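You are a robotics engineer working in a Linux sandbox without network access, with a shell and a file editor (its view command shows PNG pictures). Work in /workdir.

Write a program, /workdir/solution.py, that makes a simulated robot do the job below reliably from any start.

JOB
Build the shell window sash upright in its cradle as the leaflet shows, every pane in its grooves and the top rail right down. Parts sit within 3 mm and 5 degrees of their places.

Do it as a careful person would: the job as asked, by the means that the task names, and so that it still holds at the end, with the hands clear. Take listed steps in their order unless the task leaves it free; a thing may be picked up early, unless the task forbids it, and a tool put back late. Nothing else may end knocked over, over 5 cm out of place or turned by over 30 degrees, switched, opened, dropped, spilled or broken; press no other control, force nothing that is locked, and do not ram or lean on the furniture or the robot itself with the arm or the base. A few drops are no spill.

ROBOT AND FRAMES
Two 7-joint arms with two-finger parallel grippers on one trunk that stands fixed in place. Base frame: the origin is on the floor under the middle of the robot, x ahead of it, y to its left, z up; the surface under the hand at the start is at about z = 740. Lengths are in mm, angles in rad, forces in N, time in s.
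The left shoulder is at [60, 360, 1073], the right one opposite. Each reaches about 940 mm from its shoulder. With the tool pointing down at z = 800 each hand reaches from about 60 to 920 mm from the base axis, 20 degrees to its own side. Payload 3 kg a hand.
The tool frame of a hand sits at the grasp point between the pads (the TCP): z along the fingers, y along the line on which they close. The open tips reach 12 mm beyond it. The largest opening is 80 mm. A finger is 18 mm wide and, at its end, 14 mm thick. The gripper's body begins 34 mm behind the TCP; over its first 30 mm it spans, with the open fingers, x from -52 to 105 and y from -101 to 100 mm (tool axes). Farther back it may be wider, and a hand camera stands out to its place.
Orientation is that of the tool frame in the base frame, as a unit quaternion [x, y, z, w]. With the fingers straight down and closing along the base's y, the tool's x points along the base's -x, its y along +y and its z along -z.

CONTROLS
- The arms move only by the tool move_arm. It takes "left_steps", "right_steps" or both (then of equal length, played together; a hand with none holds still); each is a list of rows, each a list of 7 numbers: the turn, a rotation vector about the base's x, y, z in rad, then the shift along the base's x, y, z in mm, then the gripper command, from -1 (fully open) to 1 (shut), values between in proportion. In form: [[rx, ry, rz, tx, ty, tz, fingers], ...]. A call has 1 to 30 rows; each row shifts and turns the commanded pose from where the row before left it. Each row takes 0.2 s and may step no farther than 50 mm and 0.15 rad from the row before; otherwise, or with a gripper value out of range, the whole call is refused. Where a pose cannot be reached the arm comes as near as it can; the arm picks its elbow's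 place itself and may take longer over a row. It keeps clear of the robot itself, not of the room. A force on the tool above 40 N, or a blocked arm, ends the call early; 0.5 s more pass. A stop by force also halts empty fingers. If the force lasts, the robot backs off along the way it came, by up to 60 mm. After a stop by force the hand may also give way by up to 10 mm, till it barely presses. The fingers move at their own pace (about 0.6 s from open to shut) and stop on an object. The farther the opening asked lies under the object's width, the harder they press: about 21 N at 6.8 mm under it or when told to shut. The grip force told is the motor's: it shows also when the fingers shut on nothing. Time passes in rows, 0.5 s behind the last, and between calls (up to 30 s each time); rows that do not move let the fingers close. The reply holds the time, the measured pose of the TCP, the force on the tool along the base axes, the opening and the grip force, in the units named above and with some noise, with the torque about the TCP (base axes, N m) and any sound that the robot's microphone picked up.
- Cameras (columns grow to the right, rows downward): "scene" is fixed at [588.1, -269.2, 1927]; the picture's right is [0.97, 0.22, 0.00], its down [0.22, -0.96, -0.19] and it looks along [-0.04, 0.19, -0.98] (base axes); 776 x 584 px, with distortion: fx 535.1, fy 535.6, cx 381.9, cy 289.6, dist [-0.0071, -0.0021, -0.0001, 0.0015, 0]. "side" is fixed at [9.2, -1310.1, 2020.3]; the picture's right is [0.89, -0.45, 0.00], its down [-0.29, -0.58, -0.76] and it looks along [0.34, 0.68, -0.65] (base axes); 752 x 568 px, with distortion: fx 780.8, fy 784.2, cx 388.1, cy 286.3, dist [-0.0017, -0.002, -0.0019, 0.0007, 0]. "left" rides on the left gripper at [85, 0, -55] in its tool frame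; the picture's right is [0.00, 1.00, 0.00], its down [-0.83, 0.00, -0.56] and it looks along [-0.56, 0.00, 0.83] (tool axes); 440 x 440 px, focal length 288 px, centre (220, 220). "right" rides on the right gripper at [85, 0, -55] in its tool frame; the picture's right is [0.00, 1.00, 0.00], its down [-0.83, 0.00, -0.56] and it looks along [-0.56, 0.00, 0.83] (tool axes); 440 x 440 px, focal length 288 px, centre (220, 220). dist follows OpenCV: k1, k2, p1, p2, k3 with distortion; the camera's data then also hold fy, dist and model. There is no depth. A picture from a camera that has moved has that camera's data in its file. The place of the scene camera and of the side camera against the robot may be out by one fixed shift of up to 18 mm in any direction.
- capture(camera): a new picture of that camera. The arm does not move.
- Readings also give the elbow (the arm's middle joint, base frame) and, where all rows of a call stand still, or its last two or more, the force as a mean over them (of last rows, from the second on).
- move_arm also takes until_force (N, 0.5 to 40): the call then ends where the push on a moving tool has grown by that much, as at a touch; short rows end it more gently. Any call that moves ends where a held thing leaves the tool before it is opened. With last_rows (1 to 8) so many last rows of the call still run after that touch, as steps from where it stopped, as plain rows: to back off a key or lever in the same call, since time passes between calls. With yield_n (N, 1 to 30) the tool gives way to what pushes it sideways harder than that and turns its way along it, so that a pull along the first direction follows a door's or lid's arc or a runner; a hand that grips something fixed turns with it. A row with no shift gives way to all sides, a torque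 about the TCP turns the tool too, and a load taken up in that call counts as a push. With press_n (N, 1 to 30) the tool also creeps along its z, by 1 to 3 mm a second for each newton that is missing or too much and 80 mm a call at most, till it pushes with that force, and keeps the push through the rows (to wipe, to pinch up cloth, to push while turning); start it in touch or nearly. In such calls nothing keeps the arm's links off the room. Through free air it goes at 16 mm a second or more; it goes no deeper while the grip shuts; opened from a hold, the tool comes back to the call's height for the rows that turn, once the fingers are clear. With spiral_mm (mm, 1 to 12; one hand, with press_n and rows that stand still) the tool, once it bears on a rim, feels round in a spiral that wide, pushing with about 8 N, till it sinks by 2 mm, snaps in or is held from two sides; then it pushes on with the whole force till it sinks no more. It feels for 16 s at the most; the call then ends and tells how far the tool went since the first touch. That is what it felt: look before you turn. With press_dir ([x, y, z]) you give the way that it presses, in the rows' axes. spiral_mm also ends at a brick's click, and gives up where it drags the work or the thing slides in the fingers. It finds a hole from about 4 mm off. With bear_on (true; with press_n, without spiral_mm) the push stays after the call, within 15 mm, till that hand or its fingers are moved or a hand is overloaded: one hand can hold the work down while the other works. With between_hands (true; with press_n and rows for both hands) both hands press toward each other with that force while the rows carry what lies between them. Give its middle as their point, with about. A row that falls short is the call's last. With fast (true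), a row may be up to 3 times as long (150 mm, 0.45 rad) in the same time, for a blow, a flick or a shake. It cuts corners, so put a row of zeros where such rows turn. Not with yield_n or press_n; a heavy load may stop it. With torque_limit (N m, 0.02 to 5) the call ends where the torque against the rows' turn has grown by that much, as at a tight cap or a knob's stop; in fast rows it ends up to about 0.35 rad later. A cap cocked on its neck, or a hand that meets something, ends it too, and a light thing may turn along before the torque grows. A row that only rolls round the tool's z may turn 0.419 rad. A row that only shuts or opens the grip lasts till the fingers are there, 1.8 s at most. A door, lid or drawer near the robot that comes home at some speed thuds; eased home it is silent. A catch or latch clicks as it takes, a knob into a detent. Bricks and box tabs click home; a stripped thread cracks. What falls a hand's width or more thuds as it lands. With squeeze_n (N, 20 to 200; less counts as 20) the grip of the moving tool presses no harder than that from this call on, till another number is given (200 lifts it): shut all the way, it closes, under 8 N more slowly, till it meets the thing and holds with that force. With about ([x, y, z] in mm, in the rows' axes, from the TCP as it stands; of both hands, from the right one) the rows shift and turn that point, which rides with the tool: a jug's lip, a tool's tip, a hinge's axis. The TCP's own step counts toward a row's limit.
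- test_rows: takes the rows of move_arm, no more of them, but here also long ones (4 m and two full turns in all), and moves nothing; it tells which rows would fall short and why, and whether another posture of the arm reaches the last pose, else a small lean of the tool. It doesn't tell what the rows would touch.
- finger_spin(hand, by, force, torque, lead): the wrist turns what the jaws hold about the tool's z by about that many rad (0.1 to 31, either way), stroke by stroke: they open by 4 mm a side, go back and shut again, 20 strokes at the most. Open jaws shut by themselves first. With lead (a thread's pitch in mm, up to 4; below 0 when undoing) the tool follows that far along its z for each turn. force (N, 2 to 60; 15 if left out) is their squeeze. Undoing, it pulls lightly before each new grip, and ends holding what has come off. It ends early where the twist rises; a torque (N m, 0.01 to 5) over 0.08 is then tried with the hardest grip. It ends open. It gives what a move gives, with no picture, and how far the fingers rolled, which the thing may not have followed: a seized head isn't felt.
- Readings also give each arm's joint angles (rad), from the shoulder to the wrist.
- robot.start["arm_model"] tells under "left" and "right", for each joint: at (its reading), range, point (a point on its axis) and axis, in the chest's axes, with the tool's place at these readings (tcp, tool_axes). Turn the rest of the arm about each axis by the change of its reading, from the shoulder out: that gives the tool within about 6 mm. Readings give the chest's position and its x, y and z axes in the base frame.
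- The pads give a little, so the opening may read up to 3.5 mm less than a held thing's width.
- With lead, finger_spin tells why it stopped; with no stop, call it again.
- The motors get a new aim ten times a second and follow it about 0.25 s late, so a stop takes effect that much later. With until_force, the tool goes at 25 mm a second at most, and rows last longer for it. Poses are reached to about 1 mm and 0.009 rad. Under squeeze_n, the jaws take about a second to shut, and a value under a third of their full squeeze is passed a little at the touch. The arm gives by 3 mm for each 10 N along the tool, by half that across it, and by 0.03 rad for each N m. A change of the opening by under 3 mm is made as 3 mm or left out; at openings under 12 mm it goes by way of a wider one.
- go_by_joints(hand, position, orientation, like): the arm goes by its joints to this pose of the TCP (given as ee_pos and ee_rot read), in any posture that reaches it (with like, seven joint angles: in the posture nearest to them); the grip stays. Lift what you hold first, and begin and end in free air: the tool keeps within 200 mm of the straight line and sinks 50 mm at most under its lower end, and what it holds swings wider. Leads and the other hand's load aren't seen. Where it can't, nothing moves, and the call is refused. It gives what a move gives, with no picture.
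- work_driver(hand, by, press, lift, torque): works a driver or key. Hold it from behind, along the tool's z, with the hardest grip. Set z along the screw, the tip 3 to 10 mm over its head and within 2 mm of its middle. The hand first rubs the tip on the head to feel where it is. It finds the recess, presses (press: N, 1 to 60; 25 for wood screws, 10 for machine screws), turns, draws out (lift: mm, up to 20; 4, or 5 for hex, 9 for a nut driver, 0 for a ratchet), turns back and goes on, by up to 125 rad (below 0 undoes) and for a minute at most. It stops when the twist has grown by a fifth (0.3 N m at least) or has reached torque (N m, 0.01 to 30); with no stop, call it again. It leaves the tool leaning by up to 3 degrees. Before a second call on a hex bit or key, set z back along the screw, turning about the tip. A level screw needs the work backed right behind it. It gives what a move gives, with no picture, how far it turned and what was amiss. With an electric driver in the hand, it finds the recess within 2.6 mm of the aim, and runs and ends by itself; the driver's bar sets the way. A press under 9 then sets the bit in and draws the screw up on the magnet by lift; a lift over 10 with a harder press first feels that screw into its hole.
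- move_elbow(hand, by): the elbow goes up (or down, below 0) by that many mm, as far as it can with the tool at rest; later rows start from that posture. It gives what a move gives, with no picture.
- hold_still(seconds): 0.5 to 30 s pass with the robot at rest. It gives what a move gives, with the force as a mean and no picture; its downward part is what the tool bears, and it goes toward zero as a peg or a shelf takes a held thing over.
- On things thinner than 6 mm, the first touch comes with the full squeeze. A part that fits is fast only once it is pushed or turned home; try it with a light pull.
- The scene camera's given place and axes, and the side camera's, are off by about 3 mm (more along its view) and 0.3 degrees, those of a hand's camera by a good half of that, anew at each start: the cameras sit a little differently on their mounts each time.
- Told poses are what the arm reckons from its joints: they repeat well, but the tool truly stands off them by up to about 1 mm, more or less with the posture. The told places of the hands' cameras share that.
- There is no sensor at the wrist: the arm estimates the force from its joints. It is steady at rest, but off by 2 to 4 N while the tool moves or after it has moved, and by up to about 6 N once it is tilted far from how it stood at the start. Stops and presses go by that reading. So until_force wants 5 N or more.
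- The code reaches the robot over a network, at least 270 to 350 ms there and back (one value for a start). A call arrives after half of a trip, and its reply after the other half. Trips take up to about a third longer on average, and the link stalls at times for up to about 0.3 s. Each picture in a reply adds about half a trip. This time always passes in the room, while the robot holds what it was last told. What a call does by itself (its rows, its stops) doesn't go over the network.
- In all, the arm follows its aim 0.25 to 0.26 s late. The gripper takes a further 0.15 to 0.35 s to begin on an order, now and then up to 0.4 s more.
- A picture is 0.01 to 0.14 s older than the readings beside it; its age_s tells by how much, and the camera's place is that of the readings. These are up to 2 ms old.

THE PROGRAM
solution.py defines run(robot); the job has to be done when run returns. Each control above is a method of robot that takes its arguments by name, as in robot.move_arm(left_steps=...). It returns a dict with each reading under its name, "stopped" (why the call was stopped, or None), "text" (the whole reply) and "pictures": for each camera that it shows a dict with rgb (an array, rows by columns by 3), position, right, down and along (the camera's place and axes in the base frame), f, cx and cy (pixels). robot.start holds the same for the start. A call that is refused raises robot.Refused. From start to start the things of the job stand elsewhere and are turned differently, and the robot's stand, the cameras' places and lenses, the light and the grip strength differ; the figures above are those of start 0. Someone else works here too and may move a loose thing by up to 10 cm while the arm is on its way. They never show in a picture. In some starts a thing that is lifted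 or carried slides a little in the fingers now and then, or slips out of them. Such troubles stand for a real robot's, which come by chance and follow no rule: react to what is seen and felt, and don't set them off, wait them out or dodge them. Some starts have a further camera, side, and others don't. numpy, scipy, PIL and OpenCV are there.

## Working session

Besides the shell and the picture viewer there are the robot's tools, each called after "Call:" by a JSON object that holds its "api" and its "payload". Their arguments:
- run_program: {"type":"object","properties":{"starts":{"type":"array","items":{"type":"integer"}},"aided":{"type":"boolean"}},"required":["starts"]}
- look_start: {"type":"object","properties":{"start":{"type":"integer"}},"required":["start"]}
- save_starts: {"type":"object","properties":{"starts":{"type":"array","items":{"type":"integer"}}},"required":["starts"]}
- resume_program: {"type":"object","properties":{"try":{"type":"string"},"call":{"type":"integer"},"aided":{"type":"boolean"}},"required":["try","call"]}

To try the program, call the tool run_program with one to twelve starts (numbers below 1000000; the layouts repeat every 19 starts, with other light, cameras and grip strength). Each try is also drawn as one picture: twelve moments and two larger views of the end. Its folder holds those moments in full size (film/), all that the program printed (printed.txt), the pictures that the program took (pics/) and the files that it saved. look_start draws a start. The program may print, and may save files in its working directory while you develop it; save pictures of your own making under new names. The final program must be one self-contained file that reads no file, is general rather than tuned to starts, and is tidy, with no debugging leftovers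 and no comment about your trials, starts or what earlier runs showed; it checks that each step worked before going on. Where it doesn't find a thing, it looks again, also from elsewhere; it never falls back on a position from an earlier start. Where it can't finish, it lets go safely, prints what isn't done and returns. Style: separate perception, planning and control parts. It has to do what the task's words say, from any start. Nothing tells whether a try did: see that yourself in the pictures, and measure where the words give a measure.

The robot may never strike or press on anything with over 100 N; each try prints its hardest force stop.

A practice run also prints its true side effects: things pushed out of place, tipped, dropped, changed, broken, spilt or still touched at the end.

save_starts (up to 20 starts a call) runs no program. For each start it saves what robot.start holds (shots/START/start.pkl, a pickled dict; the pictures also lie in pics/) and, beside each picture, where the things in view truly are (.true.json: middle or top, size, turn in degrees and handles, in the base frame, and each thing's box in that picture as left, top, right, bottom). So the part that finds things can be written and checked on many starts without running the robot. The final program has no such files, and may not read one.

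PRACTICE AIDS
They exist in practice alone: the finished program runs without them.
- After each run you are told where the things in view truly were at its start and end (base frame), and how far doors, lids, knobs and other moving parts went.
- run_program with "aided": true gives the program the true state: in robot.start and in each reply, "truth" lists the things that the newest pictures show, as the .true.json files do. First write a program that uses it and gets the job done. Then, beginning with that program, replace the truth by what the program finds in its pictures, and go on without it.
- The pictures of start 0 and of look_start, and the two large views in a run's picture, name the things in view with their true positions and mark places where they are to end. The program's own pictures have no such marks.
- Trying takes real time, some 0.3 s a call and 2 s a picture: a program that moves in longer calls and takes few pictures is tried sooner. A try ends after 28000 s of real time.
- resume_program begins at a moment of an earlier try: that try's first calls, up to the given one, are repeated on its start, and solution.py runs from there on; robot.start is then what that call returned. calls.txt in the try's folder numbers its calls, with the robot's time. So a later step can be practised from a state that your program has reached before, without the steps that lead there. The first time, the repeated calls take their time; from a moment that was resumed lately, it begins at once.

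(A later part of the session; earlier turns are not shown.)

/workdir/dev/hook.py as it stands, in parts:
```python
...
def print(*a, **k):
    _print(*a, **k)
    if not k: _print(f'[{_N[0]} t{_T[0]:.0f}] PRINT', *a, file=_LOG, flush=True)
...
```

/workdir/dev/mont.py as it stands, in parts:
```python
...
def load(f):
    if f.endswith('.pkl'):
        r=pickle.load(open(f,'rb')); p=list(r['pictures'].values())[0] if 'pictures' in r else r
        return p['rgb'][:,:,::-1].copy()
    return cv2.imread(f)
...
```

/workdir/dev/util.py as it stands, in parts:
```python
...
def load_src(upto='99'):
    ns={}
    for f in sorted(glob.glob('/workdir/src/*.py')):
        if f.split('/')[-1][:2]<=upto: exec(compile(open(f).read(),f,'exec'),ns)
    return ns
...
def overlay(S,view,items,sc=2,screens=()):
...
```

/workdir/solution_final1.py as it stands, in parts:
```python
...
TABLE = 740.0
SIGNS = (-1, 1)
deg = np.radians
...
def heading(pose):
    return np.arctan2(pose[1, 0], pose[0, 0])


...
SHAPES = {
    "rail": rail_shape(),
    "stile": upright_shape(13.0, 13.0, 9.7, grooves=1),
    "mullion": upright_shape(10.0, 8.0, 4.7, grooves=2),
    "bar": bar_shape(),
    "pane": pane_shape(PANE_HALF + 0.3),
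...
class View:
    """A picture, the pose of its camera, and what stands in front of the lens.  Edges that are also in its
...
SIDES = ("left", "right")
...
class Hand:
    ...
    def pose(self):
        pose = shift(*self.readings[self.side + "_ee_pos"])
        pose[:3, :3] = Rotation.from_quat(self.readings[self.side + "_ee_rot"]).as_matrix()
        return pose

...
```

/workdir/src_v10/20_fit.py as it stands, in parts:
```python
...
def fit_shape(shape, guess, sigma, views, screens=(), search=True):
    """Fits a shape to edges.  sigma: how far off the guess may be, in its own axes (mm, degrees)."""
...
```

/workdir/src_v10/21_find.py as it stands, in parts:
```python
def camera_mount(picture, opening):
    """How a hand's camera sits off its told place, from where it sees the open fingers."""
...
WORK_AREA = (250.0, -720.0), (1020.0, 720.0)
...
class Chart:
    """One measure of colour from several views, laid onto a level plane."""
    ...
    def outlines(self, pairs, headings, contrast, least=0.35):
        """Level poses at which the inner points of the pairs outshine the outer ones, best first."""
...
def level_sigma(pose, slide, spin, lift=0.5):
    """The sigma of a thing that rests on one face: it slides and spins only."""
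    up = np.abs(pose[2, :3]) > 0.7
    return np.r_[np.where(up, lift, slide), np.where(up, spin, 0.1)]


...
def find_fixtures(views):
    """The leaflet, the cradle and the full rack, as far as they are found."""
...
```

View /workdir/v/b158.png

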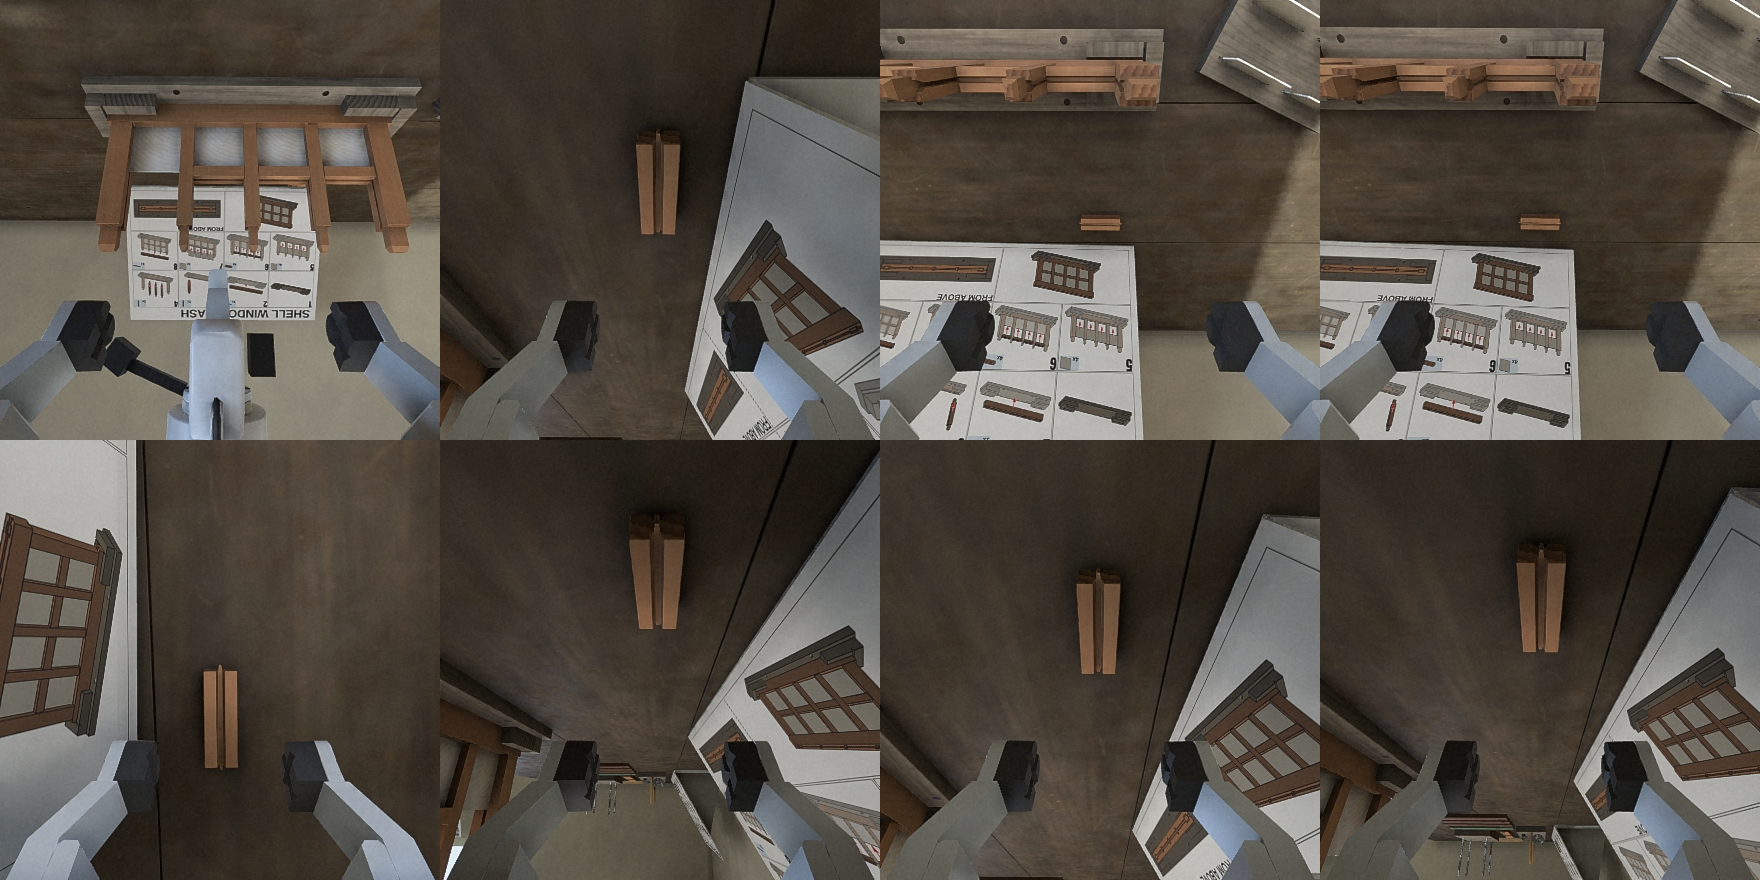

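```bash
cd /workdir/dev; cat > t12.py <<'EOF'
from util import *
import time
from PIL import Image
S=load_src(); globals().update(S); np.set_printoptions(precision=1,suppress=True)
def picture(f):
    p=json.load(open(f[:-4]+'.json')); p['rgb']=np.array(Image.open(f).convert('RGB')); return p
def survey_views(run):
    fs=sorted(glob.glob(f'/workdir/runs/{run}/pics/*.png'))
    starts={s:[f for f in fs if f.endswith(f'000_{s}.png')] for s in SIDES}
    fs=[f for f in fs if not f.split('/')[-1].startswith('000')][:6]
    mounts={}
    for s in SIDES:
        f=(starts[s] or [x for x in fs if s in x])[0]
        mounts[s]=camera_mount(picture(f),80.)
    return fs,[View(picture(f),mounts['left' if 'left' in f else 'right'],80.) for f in fs]
if __name__=='__main__':
    fs,views=survey_views('053_start158'); print([f.split('/')[-1] for f in fs])
    fx=find_fixtures(views)
    for k,t in fx.items(): print(k,t.centre,np.degrees(heading(t.pose)))
    cv2.imwrite('/workdir/v/l158.png',np.vstack([np.hstack([overlay(S,v,[(t.shape,t.pose) for t in fx.values()],1) for v in views[k:k+3]]) for k in (0,3)]))
EOF
python t12.py; grep -n 'def outlines' -A32 ../src/21_find.py; grep -n 'WORK_AREA' ../src/*.py
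```

```text
['005_right.png', '008_right.png', '010_right.png', '013_right.png', '018_left.png', '020_left.png']
leaflet [888.3 -99.1 740. ] -0.7305544076273965
cradle [ 582.2 -100.7  740. ] 89.95141911301918
rack [521.9 265.6 740. ] 67.28987450511771
77:    def outlines(self, pairs, headings, contrast, least=0.35):
78-        """Level poses at which the inner points of the pairs outshine the outer ones, best first."""
79-        pad = int(norm(pairs, axis=2).max() / self.CELL) + 2
80-        padded = np.pad(self.value / contrast, pad, constant_values=np.nan)
81-        rows, columns = self.value.shape
82-        best, best_heading = np.zeros((2, rows, columns), np.float32)
83-        for angle in headings:
84-            cells = np.rint(pairs @ turn(z=angle)[:2, :2].T / self.CELL).astype(int) + pad
85-            score = np.zeros_like(best)
86-            for (i, j), (k, m) in zip(*cells):
87-                step = padded[i:i + rows, j:j + columns] - padded[k:k + rows, m:m + columns]
88-                cv2.patchNaNs(step, 0.1)
89-                score += np.tanh(step)
90-            best_heading[score > best] = angle
91-            best = np.maximum(best, score)
92-        peaks = np.argwhere((best >= cv2.dilate(best, np.ones((7, 7), np.uint8))) & (best > least * pairs.shape[1]))
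93-        peaks = sorted(map(tuple, peaks), key=lambda cell: -best[cell])
94-        return [shift(*self.points[cell][:2], TABLE) @ turn(z=float(best_heading[cell])) for cell in peaks]
95-
96-
97-def level_sigma(pose, slide, spin, lift=0.5):
98-    """The sigma of a thing that rests on one face: it slides and spins only."""
99-    up = np.abs(pose[2, :3]) > 0.7
100-    return np.r_[np.where(up, lift, slide), np.where(up, spin, 0.1)]
101-
102-
103-def fit_rack(guess, slots, pane, views, screens, reach):
104-    """Fits the rack with panes in these slots.  Its grain shows faint edges everywhere, so the clearest fit wins."""
105-    shape = Shape.joined([(SHAPES["rack"], np.eye(4))] + [(pane, slot) for slot in slots])
106-    guesses = [guess @ shift(y=by) for by in np.arange(-reach, reach + 1, 7)]
107-    fits = [fit_shape(shape, one, (3, 3, 0.7, 0.25, 0.25, 1), views, screens) for one in guesses]
108-    return max(fits, key=lambda fit: fit.clarity)
109-
../src/21_find.py:21:WORK_AREA = (250.0, -720.0), (1020.0, 720.0)
../src/21_find.py:113:    chart = Chart(views, paleness, WORK_AREA, TABLE + 13)
../src/21_find.py:123:    chart = Chart(views, paleness, WORK_AREA, TABLE + 13)
../src/21_find.py:224:    chart = Chart(views, warmth, WORK_AREA, TABLE + level, tall_screens(known))
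../src/21_find.py:269:    chart = Chart(views, paleness, WORK_AREA, TABLE + 10, tall_screens(known))
```

View /workdir/v/l158.png

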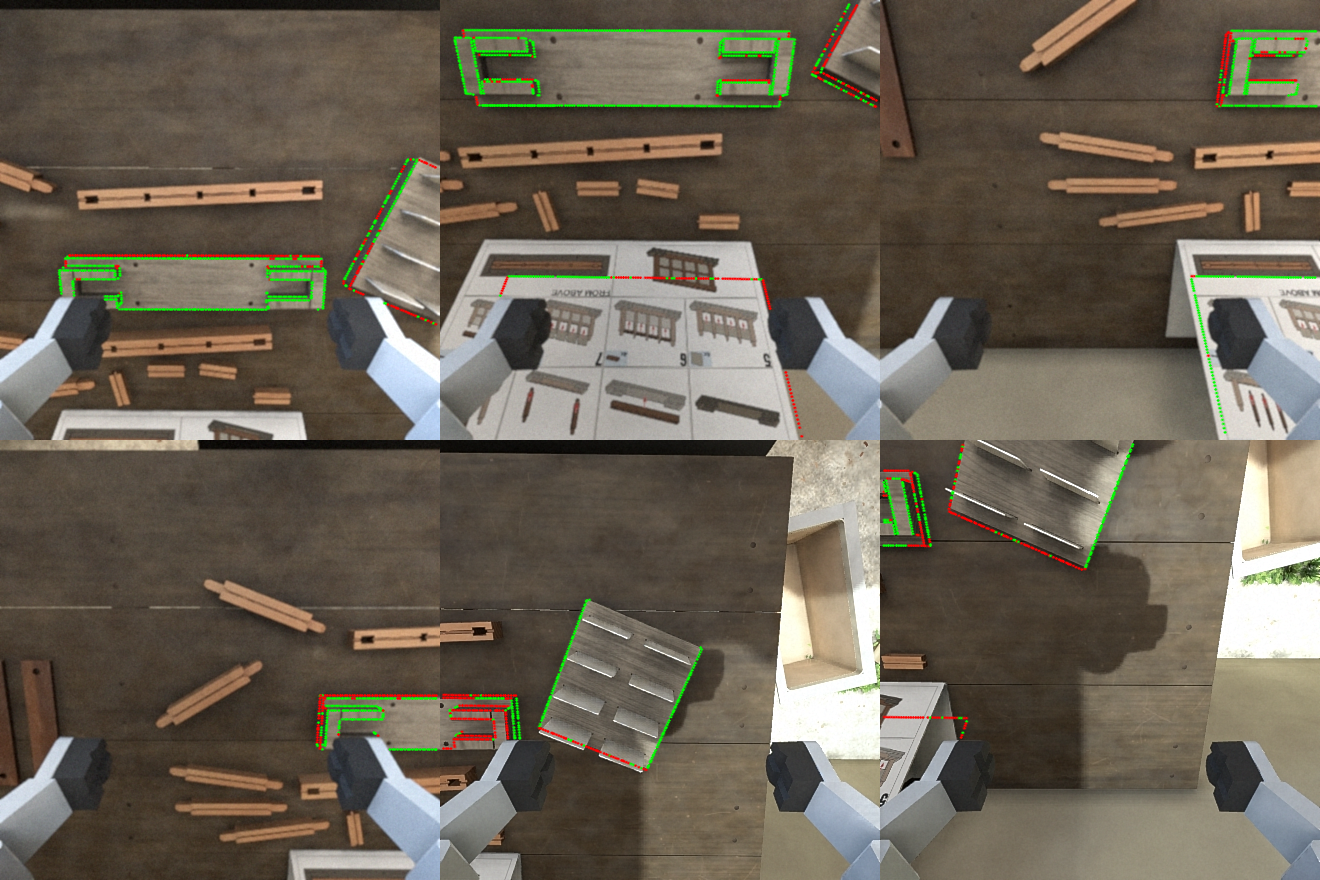

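```bash
cd /workdir/dev; nproc; sed -n 14,76p ../src/21_find.py; grep -n 'class Fit' -A22 ../src/20_fit.py; cat > t13.py <<'EOF'
from t12 import *
import multiprocessing as mp, os
cv2.setNumThreads(1)
def one(run):
    try:
        fs,views=survey_views(run)
        chart=Chart(views,paleness,WORK_AREA,TABLE+13)
        edge=np.linspace(-195,195,10)
        pairs=np.array([[(9,y) for y in edge]+[(x,s*198) for x in (8,16,24) for s in SIGNS],[(-10,y) for y in edge]+[(x,s*232) for x in (8,16,24) for s in SIGNS]])
        gs=chart.outlines(pairs,deg(np.arange(-20,21,2)),1.5)[:3]
        out=[]
        for g in gs:
            f=fit_shape(SHAPES['leaflet'],g,level_sigma(g,5,1.5),views,[])
            out.append((round(f.pose[0,3]),round(f.pose[1,3]),round(np.degrees(heading(f.pose))),round(float(f.support),2),round(float(f.clarity),2),int(f.count)))
        return run,out
    except Exception as e: return run,repr(e)
if __name__=='__main__':
    runs=[r.split('/')[-1] for r in sorted(glob.glob('/workdir/runs/0[345]*')) if r.split('/')[-1][:3] in ('032','037','041','042','044','053')]
    with mp.Pool(os.cpu_count()) as p:
        for run,out in p.imap(one,runs): print(run,int(run.split('start')[1])%19,out,flush=True)
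EOF
time OMP_NUM_THREADS=1 timeout 280 python t13.py
```

```text
2
    return inverse(CAMERA_IN_TOOL) @ inverse(fit.pose) @ view.tool @ CAMERA_IN_TOOL if fit.good() else np.eye(4)


# =============================================================================
# Perception: finding things on the table
# =============================================================================

WORK_AREA = (250.0, -720.0), (1020.0, 720.0)
CLEAR_RACK = 0.38
GROOVE_DIP = 0.9


def warmth(rgb):
    """High on the sash's wood, against the table and the grey fixtures."""
    return np.log(np.maximum(rgb[..., 0] - 0.6 * rgb[..., 1] - 0.4 * rgb[..., 2], 0) + 8)


def paleness(rgb):
    """High on the grey fixtures and the leaflet, against the table and the wood."""
    return np.log(np.maximum(rgb[..., 2] - 0.45 * rgb[..., 0], 0) + 8)


def colours(view, points):
    return view.sample(view.smooth, view.project(points)[None])[0]


def box_pairs(x, y):
    """Points just inside a rectangle's outline, and their partners just outside it."""
    inset = min(0.5 * y, 7.0)
    along = np.linspace(-1, 1, int(np.clip(x / 11, 4, 10))) * (x - 8)
    across = np.linspace(-1, 1, 3) * (y - inset)
    inner = [(a, s * (y - inset)) for a in along for s in SIGNS] + [(s * (x - 7), a) for a in across for s in SIGNS]
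    outer = [(a, s * (y + 8)) for a in along for s in SIGNS] + [(s * (x + 8), a) for a in across for s in SIGNS]
    return np.array([inner, outer])


class Chart:
    """One measure of colour from several views, laid onto a level plane."""

    CELL = 3.0

    def __init__(self, views, measure, area, z, screens=()):
        self.low = np.array(area[0], float)
        xs, ys = (np.arange(a, b, self.CELL) for a, b in zip(*area))
        self.points = np.stack([*np.meshgrid(xs, ys, indexing="ij"), np.full((len(xs), len(ys)), z)], -1)
        total, weight = np.zeros((2, len(xs), len(ys)))
        for view in views:
            rays, pixels = self.points - view.eye, view.project(self.points)
            trust = view.sample(view.clear(screens), pixels) * (rays @ view.pose[:3, 2] > 20)
            trust *= (rays[..., 2] / norm(rays, axis=2)) ** 6 * (view.focal[0] / rays[..., 2]) ** 4
            total += trust * view.sample(measure(cv2.GaussianBlur(view.rgb, (0, 0), 1.0)), pixels)
            weight += trust
        self.value = np.where(weight > 1e-5, total / (weight + 1e-12), np.nan).astype(np.float32)

    def blank(self, thing, margin=4.0):
        """Forgets what lies within a thing's outline."""
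        cells = (apply(thing.pose, thing.shape.corners)[:, 1::-1] - self.low[::-1]) / self.CELL
        outline = cv2.convexHull(np.rint(cells).astype(np.int32))
        mask = np.zeros(self.value.shape, np.uint8)
        cv2.fillConvexPoly(mask, outline, 1)
        cv2.polylines(mask, [outline], True, 1, int(2 * margin / self.CELL) + 1)
        self.value[mask > 0] = np.nan

122:class Fit:
123-    """Where a shape was found, and how well the pictures bear that out.
124-
125-    count      the number of probes
126-    support    the share of them that lie on an edge
127-    crosswise  the same for the edges that run across the shape's length
128-    clarity    the support with faint edges counting less
129-    """
130-
131-    def __init__(self, pose, count=0, support=0.0, crosswise=0.0, clarity=0.0):
132-        self.pose, self.count, self.support, self.crosswise, self.clarity = pose, count, support, crosswise, clarity
133-
134-    @property
135-    def merit(self):
136-        return self.support * self.count ** 0.3
137-
138-    def good(self, support=0.55, count=25):
139-        return self.support >= support and self.count >= count and self.crosswise > 0.4
140-
141-
142-def edge_peaks(strength):
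143-    """Edge candidates along the scans: their weights and their sub-step offsets."""
144-    left, middle, right = strength[:, :-2], strength[:, 1:-1], strength[:, 2:]
032_start87 11 [(824, 18, 3, 0.74, 0.62, 510), (891, -6, 5, 0.48, 0.31, 319), (896, 2, 1, 0.45, 0.33, 316)]
032_start88 12 [(866, 41, 1, 0.65, 0.55, 466), (941, 25, 0, 0.44, 0.36, 245), (921, 32, -1, 0.53, 0.37, 299)]
032_start89 13 [(815, 82, -3, 0.69, 0.58, 449), (881, 70, -3, 0.48, 0.36, 317), (863, 68, 0, 0.34, 0.2, 437)]
032_start90 14 [(877, -31, 2, 0.88, 0.79, 277), (886, -41, -3, 0.38, 0.26, 248), (875, 49, 2, 0.57, 0.45, 337)]
032_start91 15 [(862, -59, 0, 0.86, 0.76, 381), (935, -55, 0, 0.49, 0.37, 204), (861, -2, 0, 0.67, 0.5, 467)]
032_start92 16 [(859, -85, -1, 0.63, 0.55, 396), (927, -78, -12, 0.45, 0.32, 248), (877, -68, -7, 0.4, 0.24, 305)]
032_start93 17 [(851, 44, -3, 0.57, 0.51, 474), (922, 25, -3, 0.47, 0.38, 276), (907, 32, -5, 0.49, 0.34, 322)]
032_start94 18 [(817, 11, -2, 0.65, 0.58, 501), (881, -7, -3, 0.47, 0.37, 307), (873, -4, 1, 0.43, 0.3, 334)]
032_start95 0 [(831, 27, 2, 0.55, 0.45, 502), (899, 13, 2, 0.48, 0.34, 323), (851, 18, -6, 0.34, 0.18, 500)]
032_start96 1 [(873, 23, 2, 0.82, 0.73, 355), (950, 6, 1, 0.58, 0.48, 217), (879, 18, -6, 0.41, 0.22, 362)]
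032_start97 2 [(831, -41, 1, 0.52, 0.47, 452), (898, -44, 1, 0.42, 0.32, 257), (881, -58, 2, 0.54, 0.41, 242)]
032_start98 3 [(822, 57, -3, 0.62, 0.55, 473), (867, 41, -1, 0.43, 0.25, 437), (886, 46, -2, 0.44, 0.32, 338)]
037_start100 5 [(807, -124, 0, 0.55, 0.47, 526), (807, -124, 0, 0.55, 0.47, 526), (539, -151, 0, 0.39, 0.24, 671)]
037_start101 6 [(823, -126, 0, 0.58, 0.51, 512), (890, -97, -1, 0.54, 0.38, 281), (856, -124, 7, 0.34, 0.24, 411)]
037_start102 7 [(876, -124, -1, 0.79, 0.68, 333), (959, -93, -4, 0.49, 0.31, 228), (881, -113, -5, 0.5, 0.34, 362)]
037_start103 8 [(828, -81, 0, 0.54, 0.49, 432), (895, -77, 0, 0.48, 0.37, 233), (828, -133, 0, 0.45, 0.32, 499)]
037_start104 9 [(874, 72, 1, 0.81, 0.71, 311), (946, 65, 2, 0.59, 0.44, 275), (944, 55, 3, 0.53, 0.39, 294)]
037_start105 10 [(869, -103, 0, 0.89, 0.8, 307), (943, -81, -11, 0.4, 0.27, 263), (911, -90, 1, 0.68, 0.52, 266)]
037_start106 11 [(826, 18, 3, 0.76, 0.67, 506), (896, 3, 1, 0.41, 0.29, 318), (896, -8, 2, 0.5, 0.34, 315)]
037_start107 12 [(867, 40, 0, 0.52, 0.46, 467), (941, 22, 1, 0.57, 0.42, 249), (920, 24, 2, 0.52, 0.34, 311)]
037_start108 13 [(816, 81, -3, 0.81, 0.73, 450), (816, 81, -3, 0.81, 0.73, 452), (877, 83, -11, 0.38, 0.27, 335)]
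037_start109 14 [(877, -30, 1, 0.83, 0.71, 278), (893, -34, -1, 0.38, 0.25, 266), (874, 38, 2, 0.55, 0.38, 346)]
037_start110 15 [(858, -62, 0, 0.56, 0.48, 380), (873, -56, -5, 0.39, 0.25, 314), (919, -55, -7, 0.43, 0.28, 222)]
037_start99 4 [(877, 11, -1, 0.82, 0.73, 344), (935, -4, -1, 0.64, 0.49, 233), (954, -8, -2, 0.56, 0.47, 219)]
041_start111 16 [(859, -84, -1, 0.58, 0.5, 409), (931, -76, -1, 0.4, 0.31, 265), (874, -67, -7, 0.36, 0.22, 324)]
041_start112 17 [(853, 42, -3, 0.67, 0.59, 474), (925, 26, -4, 0.45, 0.36, 301), (924, 27, -4, 0.34, 0.27, 300)]
041_start113 18 [(815, 12, -2, 0.6, 0.52, 501), (879, -5, -2, 0.45, 0.35, 298), (878, -18, -2, 0.47, 0.28, 279)]
041_start114 0 [(828, 28, 2, 0.59, 0.5, 494), (899, 16, -1, 0.34, 0.24, 310), (895, 16, 3, 0.56, 0.39, 315)]
041_start115 1 [(876, 24, 2, 0.81, 0.71, 380), (952, 6, 2, 0.48, 0.4, 223), (955, 8, 0, 0.5, 0.4, 220)]
041_start116 2 [(830, -44, 2, 0.59, 0.51, 439), (900, -55, 1, 0.43, 0.3, 227), (832, -103, 2, 0.46, 0.36, 445)]
041_start117 3 [(822, 57, -3, 0.63, 0.53, 476), (869, 40, -1, 0.43, 0.24, 371), (885, 54, -11, 0.35, 0.2, 356)]
041_start118 4 [(877, 11, -1, 0.84, 0.73, 344), (930, -3, -2, 0.6, 0.44, 249), (953, -8, -2, 0.51, 0.41, 223)]
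041_start119 5 [(807, -124, 0, 0.65, 0.53, 524), (542, -144, 0, 0.38, 0.24, 668), (874, -97, -1, 0.47, 0.36, 293)]
041_start120 6 [(823, -126, 0, 0.55, 0.47, 513), (852, -127, 9, 0.34, 0.23, 420), (868, -114, 0, 0.63, 0.44, 327)]
041_start121 7 [(877, -124, -1, 0.89, 0.8, 328), (894, -115, -7, 0.43, 0.3, 324), (590, -97, 3, 0.48, 0.32, 599)]
041_start122 8 [(829, -83, 0, 0.74, 0.66, 457), (897, -76, 0, 0.46, 0.34, 249), (878, -65, 1, 0.58, 0.38, 265)]
042_start123 9 [(872, 73, 0, 0.79, 0.66, 309), (946, 66, 1, 0.46, 0.36, 262), (925, 58, 3, 0.44, 0.27, 313)]
042_start124 10 [(869, -102, 0, 0.8, 0.72, 328), (944, -81, -11, 0.44, 0.31, 245), (940, -80, 2, 0.58, 0.49, 209)]
042_start125 11 [(832, 16, 3, 0.77, 0.53, 506), (540, -60, 0, 0.51, 0.37, 580), (896, 2, 1, 0.44, 0.36, 316)]
042_start126 12 [(866, 41, 0, 0.51, 0.44, 466), (920, 23, 2, 0.5, 0.3, 311), (938, 21, 1, 0.53, 0.37, 249)]
042_start127 13 [(813, 84, -3, 0.7, 0.6, 441), (880, 77, -3, 0.44, 0.34, 317), (858, 71, 0, 0.44, 0.25, 436)]
042_start128 14 [(877, -33, 2, 0.93, 0.83, 271), (952, -54, 3, 0.61, 0.48, 202), (874, 73, 2, 0.66, 0.49, 328)]
042_start129 15 [(861, -58, 0, 0.62, 0.55, 388), (934, -57, 0, 0.44, 0.34, 223), (934, -85, 0, 0.48, 0.38, 221)]
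042_start130 16 [(860, -86, -1, 0.58, 0.49, 392), (934, -77, -2, 0.49, 0.38, 221), (878, -69, -7, 0.4, 0.25, 301)]
042_start131 17 [(851, 43, -3, 0.59, 0.5, 469), (851, 42, -3, 0.52, 0.46, 471), (919, 21, -2, 0.53, 0.37, 313)]
042_start132 18 [(819, 10, -2, 0.59, 0.53, 503), (884, -7, -3, 0.48, 0.38, 309), (883, -17, -3, 0.51, 0.36, 289)]
042_start133 0 [(830, 27, 2, 0.63, 0.56, 497), (898, 8, 3, 0.43, 0.33, 317), (901, 13, 0, 0.45, 0.35, 313)]
042_start134 1 [(874, 25, 2, 0.68, 0.59, 365), (950, 10, 2, 0.66, 0.54, 220), (932, 13, 2, 0.61, 0.43, 277)]
044_start135 2 [(831, -42, 2, 0.51, 0.46, 447), (900, -57, 1, 0.39, 0.28, 241), (904, -33, 0, 0.35, 0.26, 266)]
044_start136 3 [(819, 59, -3, 0.62, 0.52, 466), (887, 48, -3, 0.45, 0.32, 335), (866, 42, -1, 0.5, 0.29, 339)]
044_start137 4 [(880, 11, -1, 0.75, 0.65, 345), (933, -2, -1, 0.64, 0.47, 236), (956, -8, -2, 0.5, 0.41, 220)]
044_start138 5 [(808, -121, 0, 0.61, 0.53, 529), (542, -146, 0, 0.38, 0.25, 684), (876, -91, -3, 0.45, 0.3, 323)]
044_start139 6 [(830, -126, 0, 0.86, 0.56, 499), (893, -87, -11, 0.44, 0.32, 315), (889, -110, -1, 0.54, 0.45, 301)]
044_start140 7 [(876, -123, -1, 0.85, 0.74, 330), (590, -99, 0, 0.49, 0.33, 620), (932, -108, 0, 0.68, 0.51, 252)]
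044_start141 8 [(828, -81, 0, 0.52, 0.47, 454), (828, -80, 0, 0.51, 0.45, 453), (896, -76, 0, 0.39, 0.3, 257)]
044_start142 9 [(874, 72, 1, 0.68, 0.59, 312), (935, 67, 0, 0.49, 0.35, 270), (933, 66, 1, 0.45, 0.31, 277)]
044_start143 10 [(867, -102, 0, 0.67, 0.59, 407), (922, -85, 1, 0.63, 0.45, 258), (885, -75, -7, 0.38, 0.25, 278)]
044_start144 11 [(825, 19, 2, 0.62, 0.52, 505), (895, -9, 2, 0.43, 0.31, 306), (896, 3, 0, 0.37, 0.29, 311)]
044_start145 12 [(867, 41, 0, 0.85, 0.74, 385), (941, 17, 0, 0.49, 0.35, 237), (925, 31, -1, 0.4, 0.27, 311)]
044_start146 13 [(816, 82, -3, 0.66, 0.58, 447), (877, 86, -11, 0.41, 0.29, 328), (861, 70, -1, 0.39, 0.26, 435)]
053_start147 14 [(879, -33, 2, 0.9, 0.8, 271), (957, -56, 0, 0.5, 0.4, 212), (895, -43, -5, 0.39, 0.24, 241)]
053_start148 15 [(860, -59, 0, 0.63, 0.55, 389), (935, -55, 0, 0.43, 0.33, 235), (935, -70, 0, 0.5, 0.37, 226)]
053_start149 16 [(859, -86, -1, 0.6, 0.54, 388), (932, -79, -1, 0.46, 0.39, 218), (876, -69, -7, 0.46, 0.31, 297)]
053_start150 17 [(851, 42, -3, 0.64, 0.57, 465), (920, 24, -3, 0.45, 0.37, 277), (905, 31, -4, 0.46, 0.33, 324)]
053_start151 18 [(814, 12, -2, 0.55, 0.48, 502), (878, -5, -2, 0.46, 0.36, 306), (878, -18, -2, 0.45, 0.3, 284)]
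053_start152 0 [(826, 27, 2, 0.59, 0.47, 496), (894, 5, 3, 0.44, 0.31, 313), (892, 15, 4, 0.5, 0.34, 324)]
053_start153 1 [(876, 22, 2, 0.79, 0.7, 371), (953, 6, 1, 0.55, 0.46, 220), (885, 22, -1, 0.48, 0.31, 343)]
053_start154 2 [(830, -43, 2, 0.53, 0.46, 447), (831, -109, 2, 0.42, 0.34, 479), (903, -53, -1, 0.35, 0.25, 231)]
053_start155 3 [(821, 56, -3, 0.62, 0.53, 475), (863, 46, -3, 0.35, 0.23, 429), (888, 45, -4, 0.36, 0.28, 344)]
053_start156 4 [(880, 11, -1, 0.93, 0.82, 334), (933, -2, -1, 0.63, 0.47, 246), (957, -7, -2, 0.55, 0.45, 223)]
053_start157 5 [(808, -124, 0, 0.64, 0.53, 506), (808, -124, 0, 0.65, 0.54, 509), (541, -144, 0, 0.44, 0.29, 678)]
053_start158 6 [(821, -128, 0, 0.52, 0.43, 502), (888, -99, -1, 0.56, 0.35, 283), (858, -117, 0, 0.49, 0.31, 459)]
real	0m35.707s
user	1m0.906s
sys	0m1.801s
```

```bash
cd /workdir; cat src/21_find.py; cat dev/t13.py; grep -n 'SLOTS\|on_level' src/*.py; cat dev/sub.py; cat mk.sh
```

```text
def camera_mount(picture, opening):
    """How a hand's camera sits off its told place, from where it sees the open fingers."""
    edges = np.array([
        [(10.86, 13.03, -4.01), (10.95, 12.88, 7.99)], [(11.03, 7.99, -3.99), (10.74, 8.02, 8.01)],
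        [(7.78, 8.8, 11.0), (7.77, 12.5, 10.94)], [(7.65, 1.01, 10.75), (7.9, 7.5, 10.87)],
        [(-8.75, 0.51, -5.01), (-8.85, 6.5, -5.13)], [(8.0, 6.68, -6.84), (-8.0, 6.75, -6.75)],
        [(10.78, 13.99, -6.22), (11.81, 18.44, -14.23)], [(-6.73, 6.61, -6.33), (-7.14, 11.95, -16.35)],
        [(11.53, 5.72, -6.42), (11.6, 12.35, -16.42)]])
    fingers = Shape([box(0.01, 0.01, 0.01)], mirrored(edges + (0, opening / 2, 0), "y"), 0.7)
    view = View(picture)
    fit = fit_shape(fingers, view.tool, (2, 2, 2, 0.15, 0.15, 0.15), [view])
    return inverse(CAMERA_IN_TOOL) @ inverse(fit.pose) @ view.tool @ CAMERA_IN_TOOL if fit.good() else np.eye(4)


# =============================================================================
# Perception: finding things on the table
# =============================================================================

WORK_AREA = (250.0, -720.0), (1020.0, 720.0)
CLEAR_RACK = 0.38
GROOVE_DIP = 0.9


def warmth(rgb):
    """High on the sash's wood, against the table and the grey fixtures."""
    return np.log(np.maximum(rgb[..., 0] - 0.6 * rgb[..., 1] - 0.4 * rgb[..., 2], 0) + 8)


def paleness(rgb):
    """High on the grey fixtures and the leaflet, against the table and the wood."""
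    return np.log(np.maximum(rgb[..., 2] - 0.45 * rgb[..., 0], 0) + 8)


def colours(view, points):
    return view.sample(view.smooth, view.project(points)[None])[0]


def box_pairs(x, y):
    """Points just inside a rectangle's outline, and their partners just outside it."""
    inset = min(0.5 * y, 7.0)
    along = np.linspace(-1, 1, int(np.clip(x / 11, 4, 10))) * (x - 8)
    across = np.linspace(-1, 1, 3) * (y - inset)
    inner = [(a, s * (y - inset)) for a in along for s in SIGNS] + [(s * (x - 7), a) for a in across for s in SIGNS]
    outer = [(a, s * (y + 8)) for a in along for s in SIGNS] + [(s * (x + 8), a) for a in across for s in SIGNS]
    return np.array([inner, outer])


class Chart:
    """One measure of colour from several views, laid onto a level plane."""

    CELL = 3.0

    def __init__(self, views, measure, area, z, screens=()):
        self.low = np.array(area[0], float)
        xs, ys = (np.arange(a, b, self.CELL) for a, b in zip(*area))
        self.points = np.stack([*np.meshgrid(xs, ys, indexing="ij"), np.full((len(xs), len(ys)), z)], -1)
        total, weight = np.zeros((2, len(xs), len(ys)))
        for view in views:
            rays, pixels = self.points - view.eye, view.project(self.points)
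            trust = view.sample(view.clear(screens), pixels) * (rays @ view.pose[:3, 2] > 20)
            trust *= (rays[..., 2] / norm(rays, axis=2)) ** 6 * (view.focal[0] / rays[..., 2]) ** 4
            total += trust * view.sample(measure(cv2.GaussianBlur(view.rgb, (0, 0), 1.0)), pixels)
            weight += trust
        self.value = np.where(weight > 1e-5, total / (weight + 1e-12), np.nan).astype(np.float32)

    def blank(self, thing, margin=4.0):
        """Forgets what lies within a thing's outline."""
        cells = (apply(thing.pose, thing.shape.corners)[:, 1::-1] - self.low[::-1]) / self.CELL
        outline = cv2.convexHull(np.rint(cells).astype(np.int32))
        mask = np.zeros(self.value.shape, np.uint8)
        cv2.fillConvexPoly(mask, outline, 1)
        cv2.polylines(mask, [outline], True, 1, int(2 * margin / self.CELL) + 1)
        self.value[mask > 0] = np.nan

    def outlines(self, pairs, headings, contrast, least=0.35):
        """Level poses at which the inner points of the pairs outshine the outer ones, best first."""
        pad = int(norm(pairs, axis=2).max() / self.CELL) + 2
        padded = np.pad(self.value / contrast, pad, constant_values=np.nan)
        rows, columns = self.value.shape
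        best, best_heading = np.zeros((2, rows, columns), np.float32)
        for angle in headings:
            cells = np.rint(pairs @ turn(z=angle)[:2, :2].T / self.CELL).astype(int) + pad
            score = np.zeros_like(best)
            for (i, j), (k, m) in zip(*cells):
                step = padded[i:i + rows, j:j + columns] - padded[k:k + rows, m:m + columns]
                cv2.patchNaNs(step, 0.1)
                score += np.tanh(step)
            best_heading[score > best] = angle
            best = np.maximum(best, score)
        peaks = np.argwhere((best >= cv2.dilate(best, np.ones((7, 7), np.uint8))) & (best > least * pairs.shape[1]))
        peaks = sorted(map(tuple, peaks), key=lambda cell: -best[cell])
        return [shift(*self.points[cell][:2], TABLE) @ turn(z=float(best_heading[cell])) for cell in peaks]


def level_sigma(pose, slide, spin, lift=0.5):
    """The sigma of a thing that rests on one face: it slides and spins only."""
    up = np.abs(pose[2, :3]) > 0.7
    return np.r_[np.where(up, lift, slide), np.where(up, spin, 0.1)]


def fit_rack(guess, slots, pane, views, screens, reach):
    """Fits the rack with panes in these slots.  Its grain shows faint edges everywhere, so the clearest fit wins."""
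    shape = Shape.joined([(SHAPES["rack"], np.eye(4))] + [(pane, slot) for slot in slots])
    guesses = [guess @ shift(y=by) for by in np.arange(-reach, reach + 1, 7)]
    fits = [fit_shape(shape, one, (3, 3, 0.7, 0.25, 0.25, 1), views, screens) for one in guesses]
    return max(fits, key=lambda fit: fit.clarity)


def find_rack(views, slots, known, like=0.0):
    """The best fit of the rack, which looks the same either way round, with a heading near the given one."""
    chart = Chart(views, paleness, WORK_AREA, TABLE + 13)
    for thing in known:
        chart.blank(thing)
    guesses = chart.outlines(box_pairs(90, 106), like + deg(np.arange(-90, 90, 3)), 0.4)[:3]
    fits = [fit_rack(guess, slots, SHAPES["pane"], views, screens_of(known), 21) for guess in guesses]
    return max(fits, key=lambda fit: fit.clarity * (fit.count > 100), default=Fit(None))


def find_fixtures(views):
    """The leaflet, the cradle and the full rack, as far as they are found."""
    chart = Chart(views, paleness, WORK_AREA, TABLE + 13)
    edge = np.linspace(-195, 195, 10)
    leaflet = np.array([[(9, y) for y in edge] + [(x, s * 198) for x in (8, 16, 24) for s in SIGNS],
                        [(-10, y) for y in edge] + [(x, s * 232) for x in (8, 16, 24) for s in SIGNS]])
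    found = {}
    for kind, pairs, headings, contrast in (("leaflet", leaflet, np.arange(-20, 21, 2), 1.5),
                                            ("cradle", box_pairs(198, 42), np.arange(60, 121, 2), 0.4)):
        screens = screens_of(found.values())
        guesses = chart.outlines(pairs, deg(headings), contrast)[:3]
        fits = [fit_shape(SHAPES[kind], guess, level_sigma(guess, 5, 1.5), views, screens) for guess in guesses]
        fit = max(fits, key=lambda one: one.support, default=None)
        if fit and fit.good(0.35):
            found[kind] = Thing(kind, spot_of(fit.pose))
            chart.blank(found[kind])
    fit = find_rack(views, RACK_SLOTS, list(found.values()))
    if fit.clarity > CLEAR_RACK:
        found["rack"] = Thing("rack", spot_of(fit.pose))
    return found


def find_table_end(view, start, screens):
    """The y of the table's left end: the first clear, straight edge left of a point; infinite if there is none."""
    guesses = [shift(*start) @ shift(y=by) for by in range(0, 500, 10)]
    fits = [fit_shape(TABLE_END, guess, (0, 4, 0, 0, 0, 1), [view], screens) for guess in guesses]
    least = max(0.4, 0.8 * max(fit.clarity for fit in fits if fit.count > 25 or not fit.clarity))
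    return next((fit.pose[1, 3] for fit in fits if fit.count > 25 and fit.clarity > least), np.inf)


def groove_dip(shape, pose, views, screens):
    """How bright a part is along the middle of its z face, against the rest of that face; None if no view shows it."""
    along, dips = np.linspace(-1, 1, 30) * 0.85 * min(shape.high[0], 65), []
    points = apply(pose, corners(along, np.linspace(-6, 6, 13), shape.high[2:]))
    for view in views:
        seen = view.sees(points, [(shape, pose)] + screens).reshape(30, 13).all(1)
        pixels = view.project(points).reshape(30, 13, 2)
        if seen.sum() > 8 and norm(pixels[15, 0] - pixels[15, -1]) > 5:
            profile = np.median(view.sample(view.smooth[..., 0], pixels)[seen], axis=0)
            dips.append(profile[3:-3].min() / min(profile[:4].max(), profile[-4:].max()))
    return min(dips, default=None)


def turned_to_groove(stile, view, screens):
    """The pose of a stile that lies on its side, from whether the flank in view has the groove."""
    for flank, other in itertools.permutations((stile.pose, stile.pose @ turn(x=np.pi))):
        dip = groove_dip(stile.shape, flank, [view], screens)
        if dip is not None:
            return flank if dip < GROOVE_DIP else other
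    return None


def refit(part, views, screens, slide):
    """Fits a lying part near its pose: as level if it lies so, and else as lying anyhow."""
    spin = np.degrees(0.4 * slide / part.shape.high[0]) + 1
    sigma = (slide, slide, slide, 8, spin + 1, spin + 1)
    if part.lies_flat or part.perched:
        sigma = level_sigma(part.pose, slide, spin, 1.5 if part.perched else 0.5)
    if part.kind == "pane":
        fits = [fit_shape(shape, part.pose, sigma, views, screens) for shape in (part.shape, PANE_IN_GLARE)]
        return max(fits, key=lambda fit: fit.clarity)
    return fit_along(part.shape, part.pose, sigma, views, screens)


def fit_lying(kind, floor, views, screens):
    """Fits a wooden part as lying on a floor frame, with a groove up or else any other face."""
    def rolled(roll):
        return refit(Thing(kind, SHAPES[kind].laid(floor, deg(roll))), views, screens, 4.0)

    fit = rolled(0)
    if (groove_dip(SHAPES[kind], fit.pose, views, screens) or 0) < GROOVE_DIP:
        return fit
    return max(rolled(180) if kind == "stile" else fit, rolled(90), key=lambda one: one.support)


def support_under(spot, half, things):
    """The floor frame on which a part over this spot would come to rest, given what lies there."""
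    points = apply(inverse(spot), np.vstack([apply(thing.pose, thing.shape.skin) for thing in things]))
    along, up = np.vstack([points[(np.abs(points) < (*half, 75)).all(1), ::2], (-half[0], 0), (half[0], 0)]).T
    slopes = np.linspace(-1, 1, 101)
    heights = (up - np.outer(slopes, along)).max(1)
    return spot @ shift(z=heights.min()) @ turn(y=-np.arctan(slopes[heights.argmin()]))


def overlaps(pose, other, half):
    along, across = np.abs((pose[:2, 3] - other[:2, 3]) @ turn(z=heading(other))[:2, :2])
    return along < 1.5 * half[0] and across < 14


def has_room(part, things):
    """Whether a part's pose keeps its axis out of the things."""
    axis = apply(part.pose, np.outer(np.linspace(-0.9, 0.9, 25), part.shape.high * (1, 0, 0)))
    return all(thing.shape.distance(apply(inverse(thing.pose), axis)).min() > 3 for thing in things)


def tall_screens(things):
    return screens_of(thing for thing in things if thing.top > TABLE + 60)


def find_wood(views, wanted, known, level=17.0):
    """Finds wooden parts of the wanted kinds (a list, with repeats) whose tops are about that far above the table.
    Returns each with the support of its fit."""
    wanted, found, raised_up = list(wanted), {}, level > 20
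    chart = Chart(views, warmth, WORK_AREA, TABLE + level, tall_screens(known))
    for thing in known:
        if thing.top <= TABLE + 60 and not (raised_up and thing.kind in ("cradle", "rack")):
            chart.blank(thing, 0 if thing.kind in ("cradle", "rack") else 4)
    for kinds, half, step in ((("rail",), (176, 13), 2), (("stile", "mullion"), (93, 11), 4), (("bar",), (30, 10), 12)):
        if not set(kinds) & set(wanted):
            continue
        tried, fits, most = [], [], sum(map(wanted.count, kinds)) + 2
        for spot in chart.outlines(box_pairs(*half), deg(np.arange(0, 180, step)), 0.6):
            if len(tried) < most and not any(overlaps(spot, other, half) for other in tried):
                tried.append(spot)
                floor = support_under(spot, half, known) if raised_up else spot
                screens = screens_of([*known, *found])
                fits += [(kind, fit_lying(kind, floor, views, screens)) for kind in kinds if kind in wanted]
        for kind, fit in sorted(fits, key=lambda pair: -pair[1].support):
            part = Thing(kind, fit.pose)
            if kind in wanted and fit.good(0.55, 20) and has_room(part, [*known, *found]):
                wanted.remove(kind)
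                found[part] = fit.support
                chart.blank(part)
    return found


def outshines(pane, view, screens, end):
    """Along how much of its outline a pane at this pose is paler than what lies round it on the table."""
    side = np.array([[(along, 0, PANE_HALF + by) for along in np.linspace(-27, 27, 10)] for by in (-4, 5)])
    inner, outer = np.concatenate([apply(pane @ turn(y=deg(by)), side) for by in (0, 90, 180, 270)], axis=1)
    seen = view.sees(inner, screens) & view.sees(outer, screens) & (outer[:, 1] < end - 3)
    return np.sum(seen & (paleness(colours(view, inner)) > paleness(colours(view, outer)) + 0.2)) / max(seen.sum(), 18)


def is_fallen_pane(pose, views, things, end):
    """Whether a pose is one in which a pane could lie, on the table or against a thing, and a view shows one there."""
    pane = Thing("pane", pose)
    points = apply(pose, pane.shape.skin)
    gap, lifted_gap = (min(thing.shape.distance(apply(inverse(thing.pose), some)).min() for thing in things)
                       for some in (points, points + (0, 0, 6)))
    rests = (pane.lies_flat or gap < 7) and lifted_gap > -5 and points[:, 2].min() > TABLE - 6
    apart = all(norm(thing.centre - pane.centre) > 22 for thing in things if thing.kind == "pane")
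    return rests and apart and any(outshines(pose, view, screens_of(things), end) > 0.8 for view in views)


def find_panes(views, count, known, end):
    """Finds up to that many fallen panes, flat or leaning.  Returns each with the support of its fit."""
    found, shape = {}, SHAPES["pane"]
    chart = Chart(views, paleness, WORK_AREA, TABLE + 10, tall_screens(known))
    for spot in chart.outlines(box_pairs(PANE_HALF - 3, PANE_HALF - 3), deg(np.arange(0, 90, 10)), 0.4)[:count + 5]:
        if len(found) < count:
            screens, near = screens_of([*known, *found]), [view for view in views if view.sees(spot[None, :3, 3])[0]]
            guesses = [shape.laid(spot, deg(90)), shape.laid(support_under(spot, (20, 20), known), deg(90))]
            guesses += [shape.laid(spot @ turn(z=deg(by)), deg(roll))
                        for by in (0, 90, 180, 270) for roll in (72, 54, 36)]
            fits = [refit(Thing("pane", guess), near, screens, 5.0) for guess in guesses]
            for fit in sorted(fits, key=lambda one: -one.clarity - 0.1 * (one in fits[:2])):
                if fit.good(0.6, 25) and is_fallen_pane(fit.pose, near, [*known, *found], end):
                    found[Thing("pane", facing_out(fit.pose))] = fit.support
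                    break
    return found
from t12 import *
import multiprocessing as mp, os
cv2.setNumThreads(1)
def one(run):
    try:
        fs,views=survey_views(run)
        chart=Chart(views,paleness,WORK_AREA,TABLE+13)
        edge=np.linspace(-195,195,10)
        pairs=np.array([[(9,y) for y in edge]+[(x,s*198) for x in (8,16,24) for s in SIGNS],[(-10,y) for y in edge]+[(x,s*232) for x in (8,16,24) for s in SIGNS]])
        gs=chart.outlines(pairs,deg(np.arange(-20,21,2)),1.5)[:3]
        out=[]
        for g in gs:
            f=fit_shape(SHAPES['leaflet'],g,level_sigma(g,5,1.5),views,[])
            out.append((round(f.pose[0,3]),round(f.pose[1,3]),round(np.degrees(heading(f.pose))),round(float(f.support),2),round(float(f.clarity),2),int(f.count)))
        return run,out
    except Exception as e: return run,repr(e)
if __name__=='__main__':
    runs=[r.split('/')[-1] for r in sorted(glob.glob('/workdir/runs/0[345]*')) if r.split('/')[-1][:3] in ('032','037','041','042','044','053')]
    with mp.Pool(os.cpu_count()) as p:
        for run,out in p.imap(one,runs): print(run,int(run.split('start')[1])%19,out,flush=True)
src/10_geometry.py:188:SLOTS = (-157.0, -76.0, 0.0, 76.0, 157.0)
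src/10_geometry.py:267:RACK_SLOTS = [shift(x, y, 6.0 + PANE_HALF) for x in (-44, 44) for y in (-84, -28, 28, 84)]
src/20_fit.py:43:    def on_level(self, pixels, z):
src/21_find.py:137:    fit = find_rack(views, RACK_SLOTS, list(found.values()))
src/41_eyes.py:41:                panes = [Thing("pane", fixtures["rack"].pose @ slot) for slot in RACK_SLOTS]
def sub(p,a,b):
    p='/workdir/'+p; s=open(p).read(); assert s.count(a)==1,(p,a,s.count(a)); open(p,'w').write(s.replace(a,b))
def between(p,a,b,new):
    p='/workdir/'+p; s=open(p).read(); i=s.index(a); j=s.index(b,i) if b else len(s); open(p,'w').write(s[:i]+new+s[j:])
#!/bin/bash
cd /workdir; cat src/*.py > solution.py
if [ "$1" != final ]; then cat dev/hook.py >> solution.py; fi
if [ -n "$1" ] && [ "$1" != final ]; then cat "$1" >> solution.py; fi
python -m py_compile solution.py && wc -l solution.py
```

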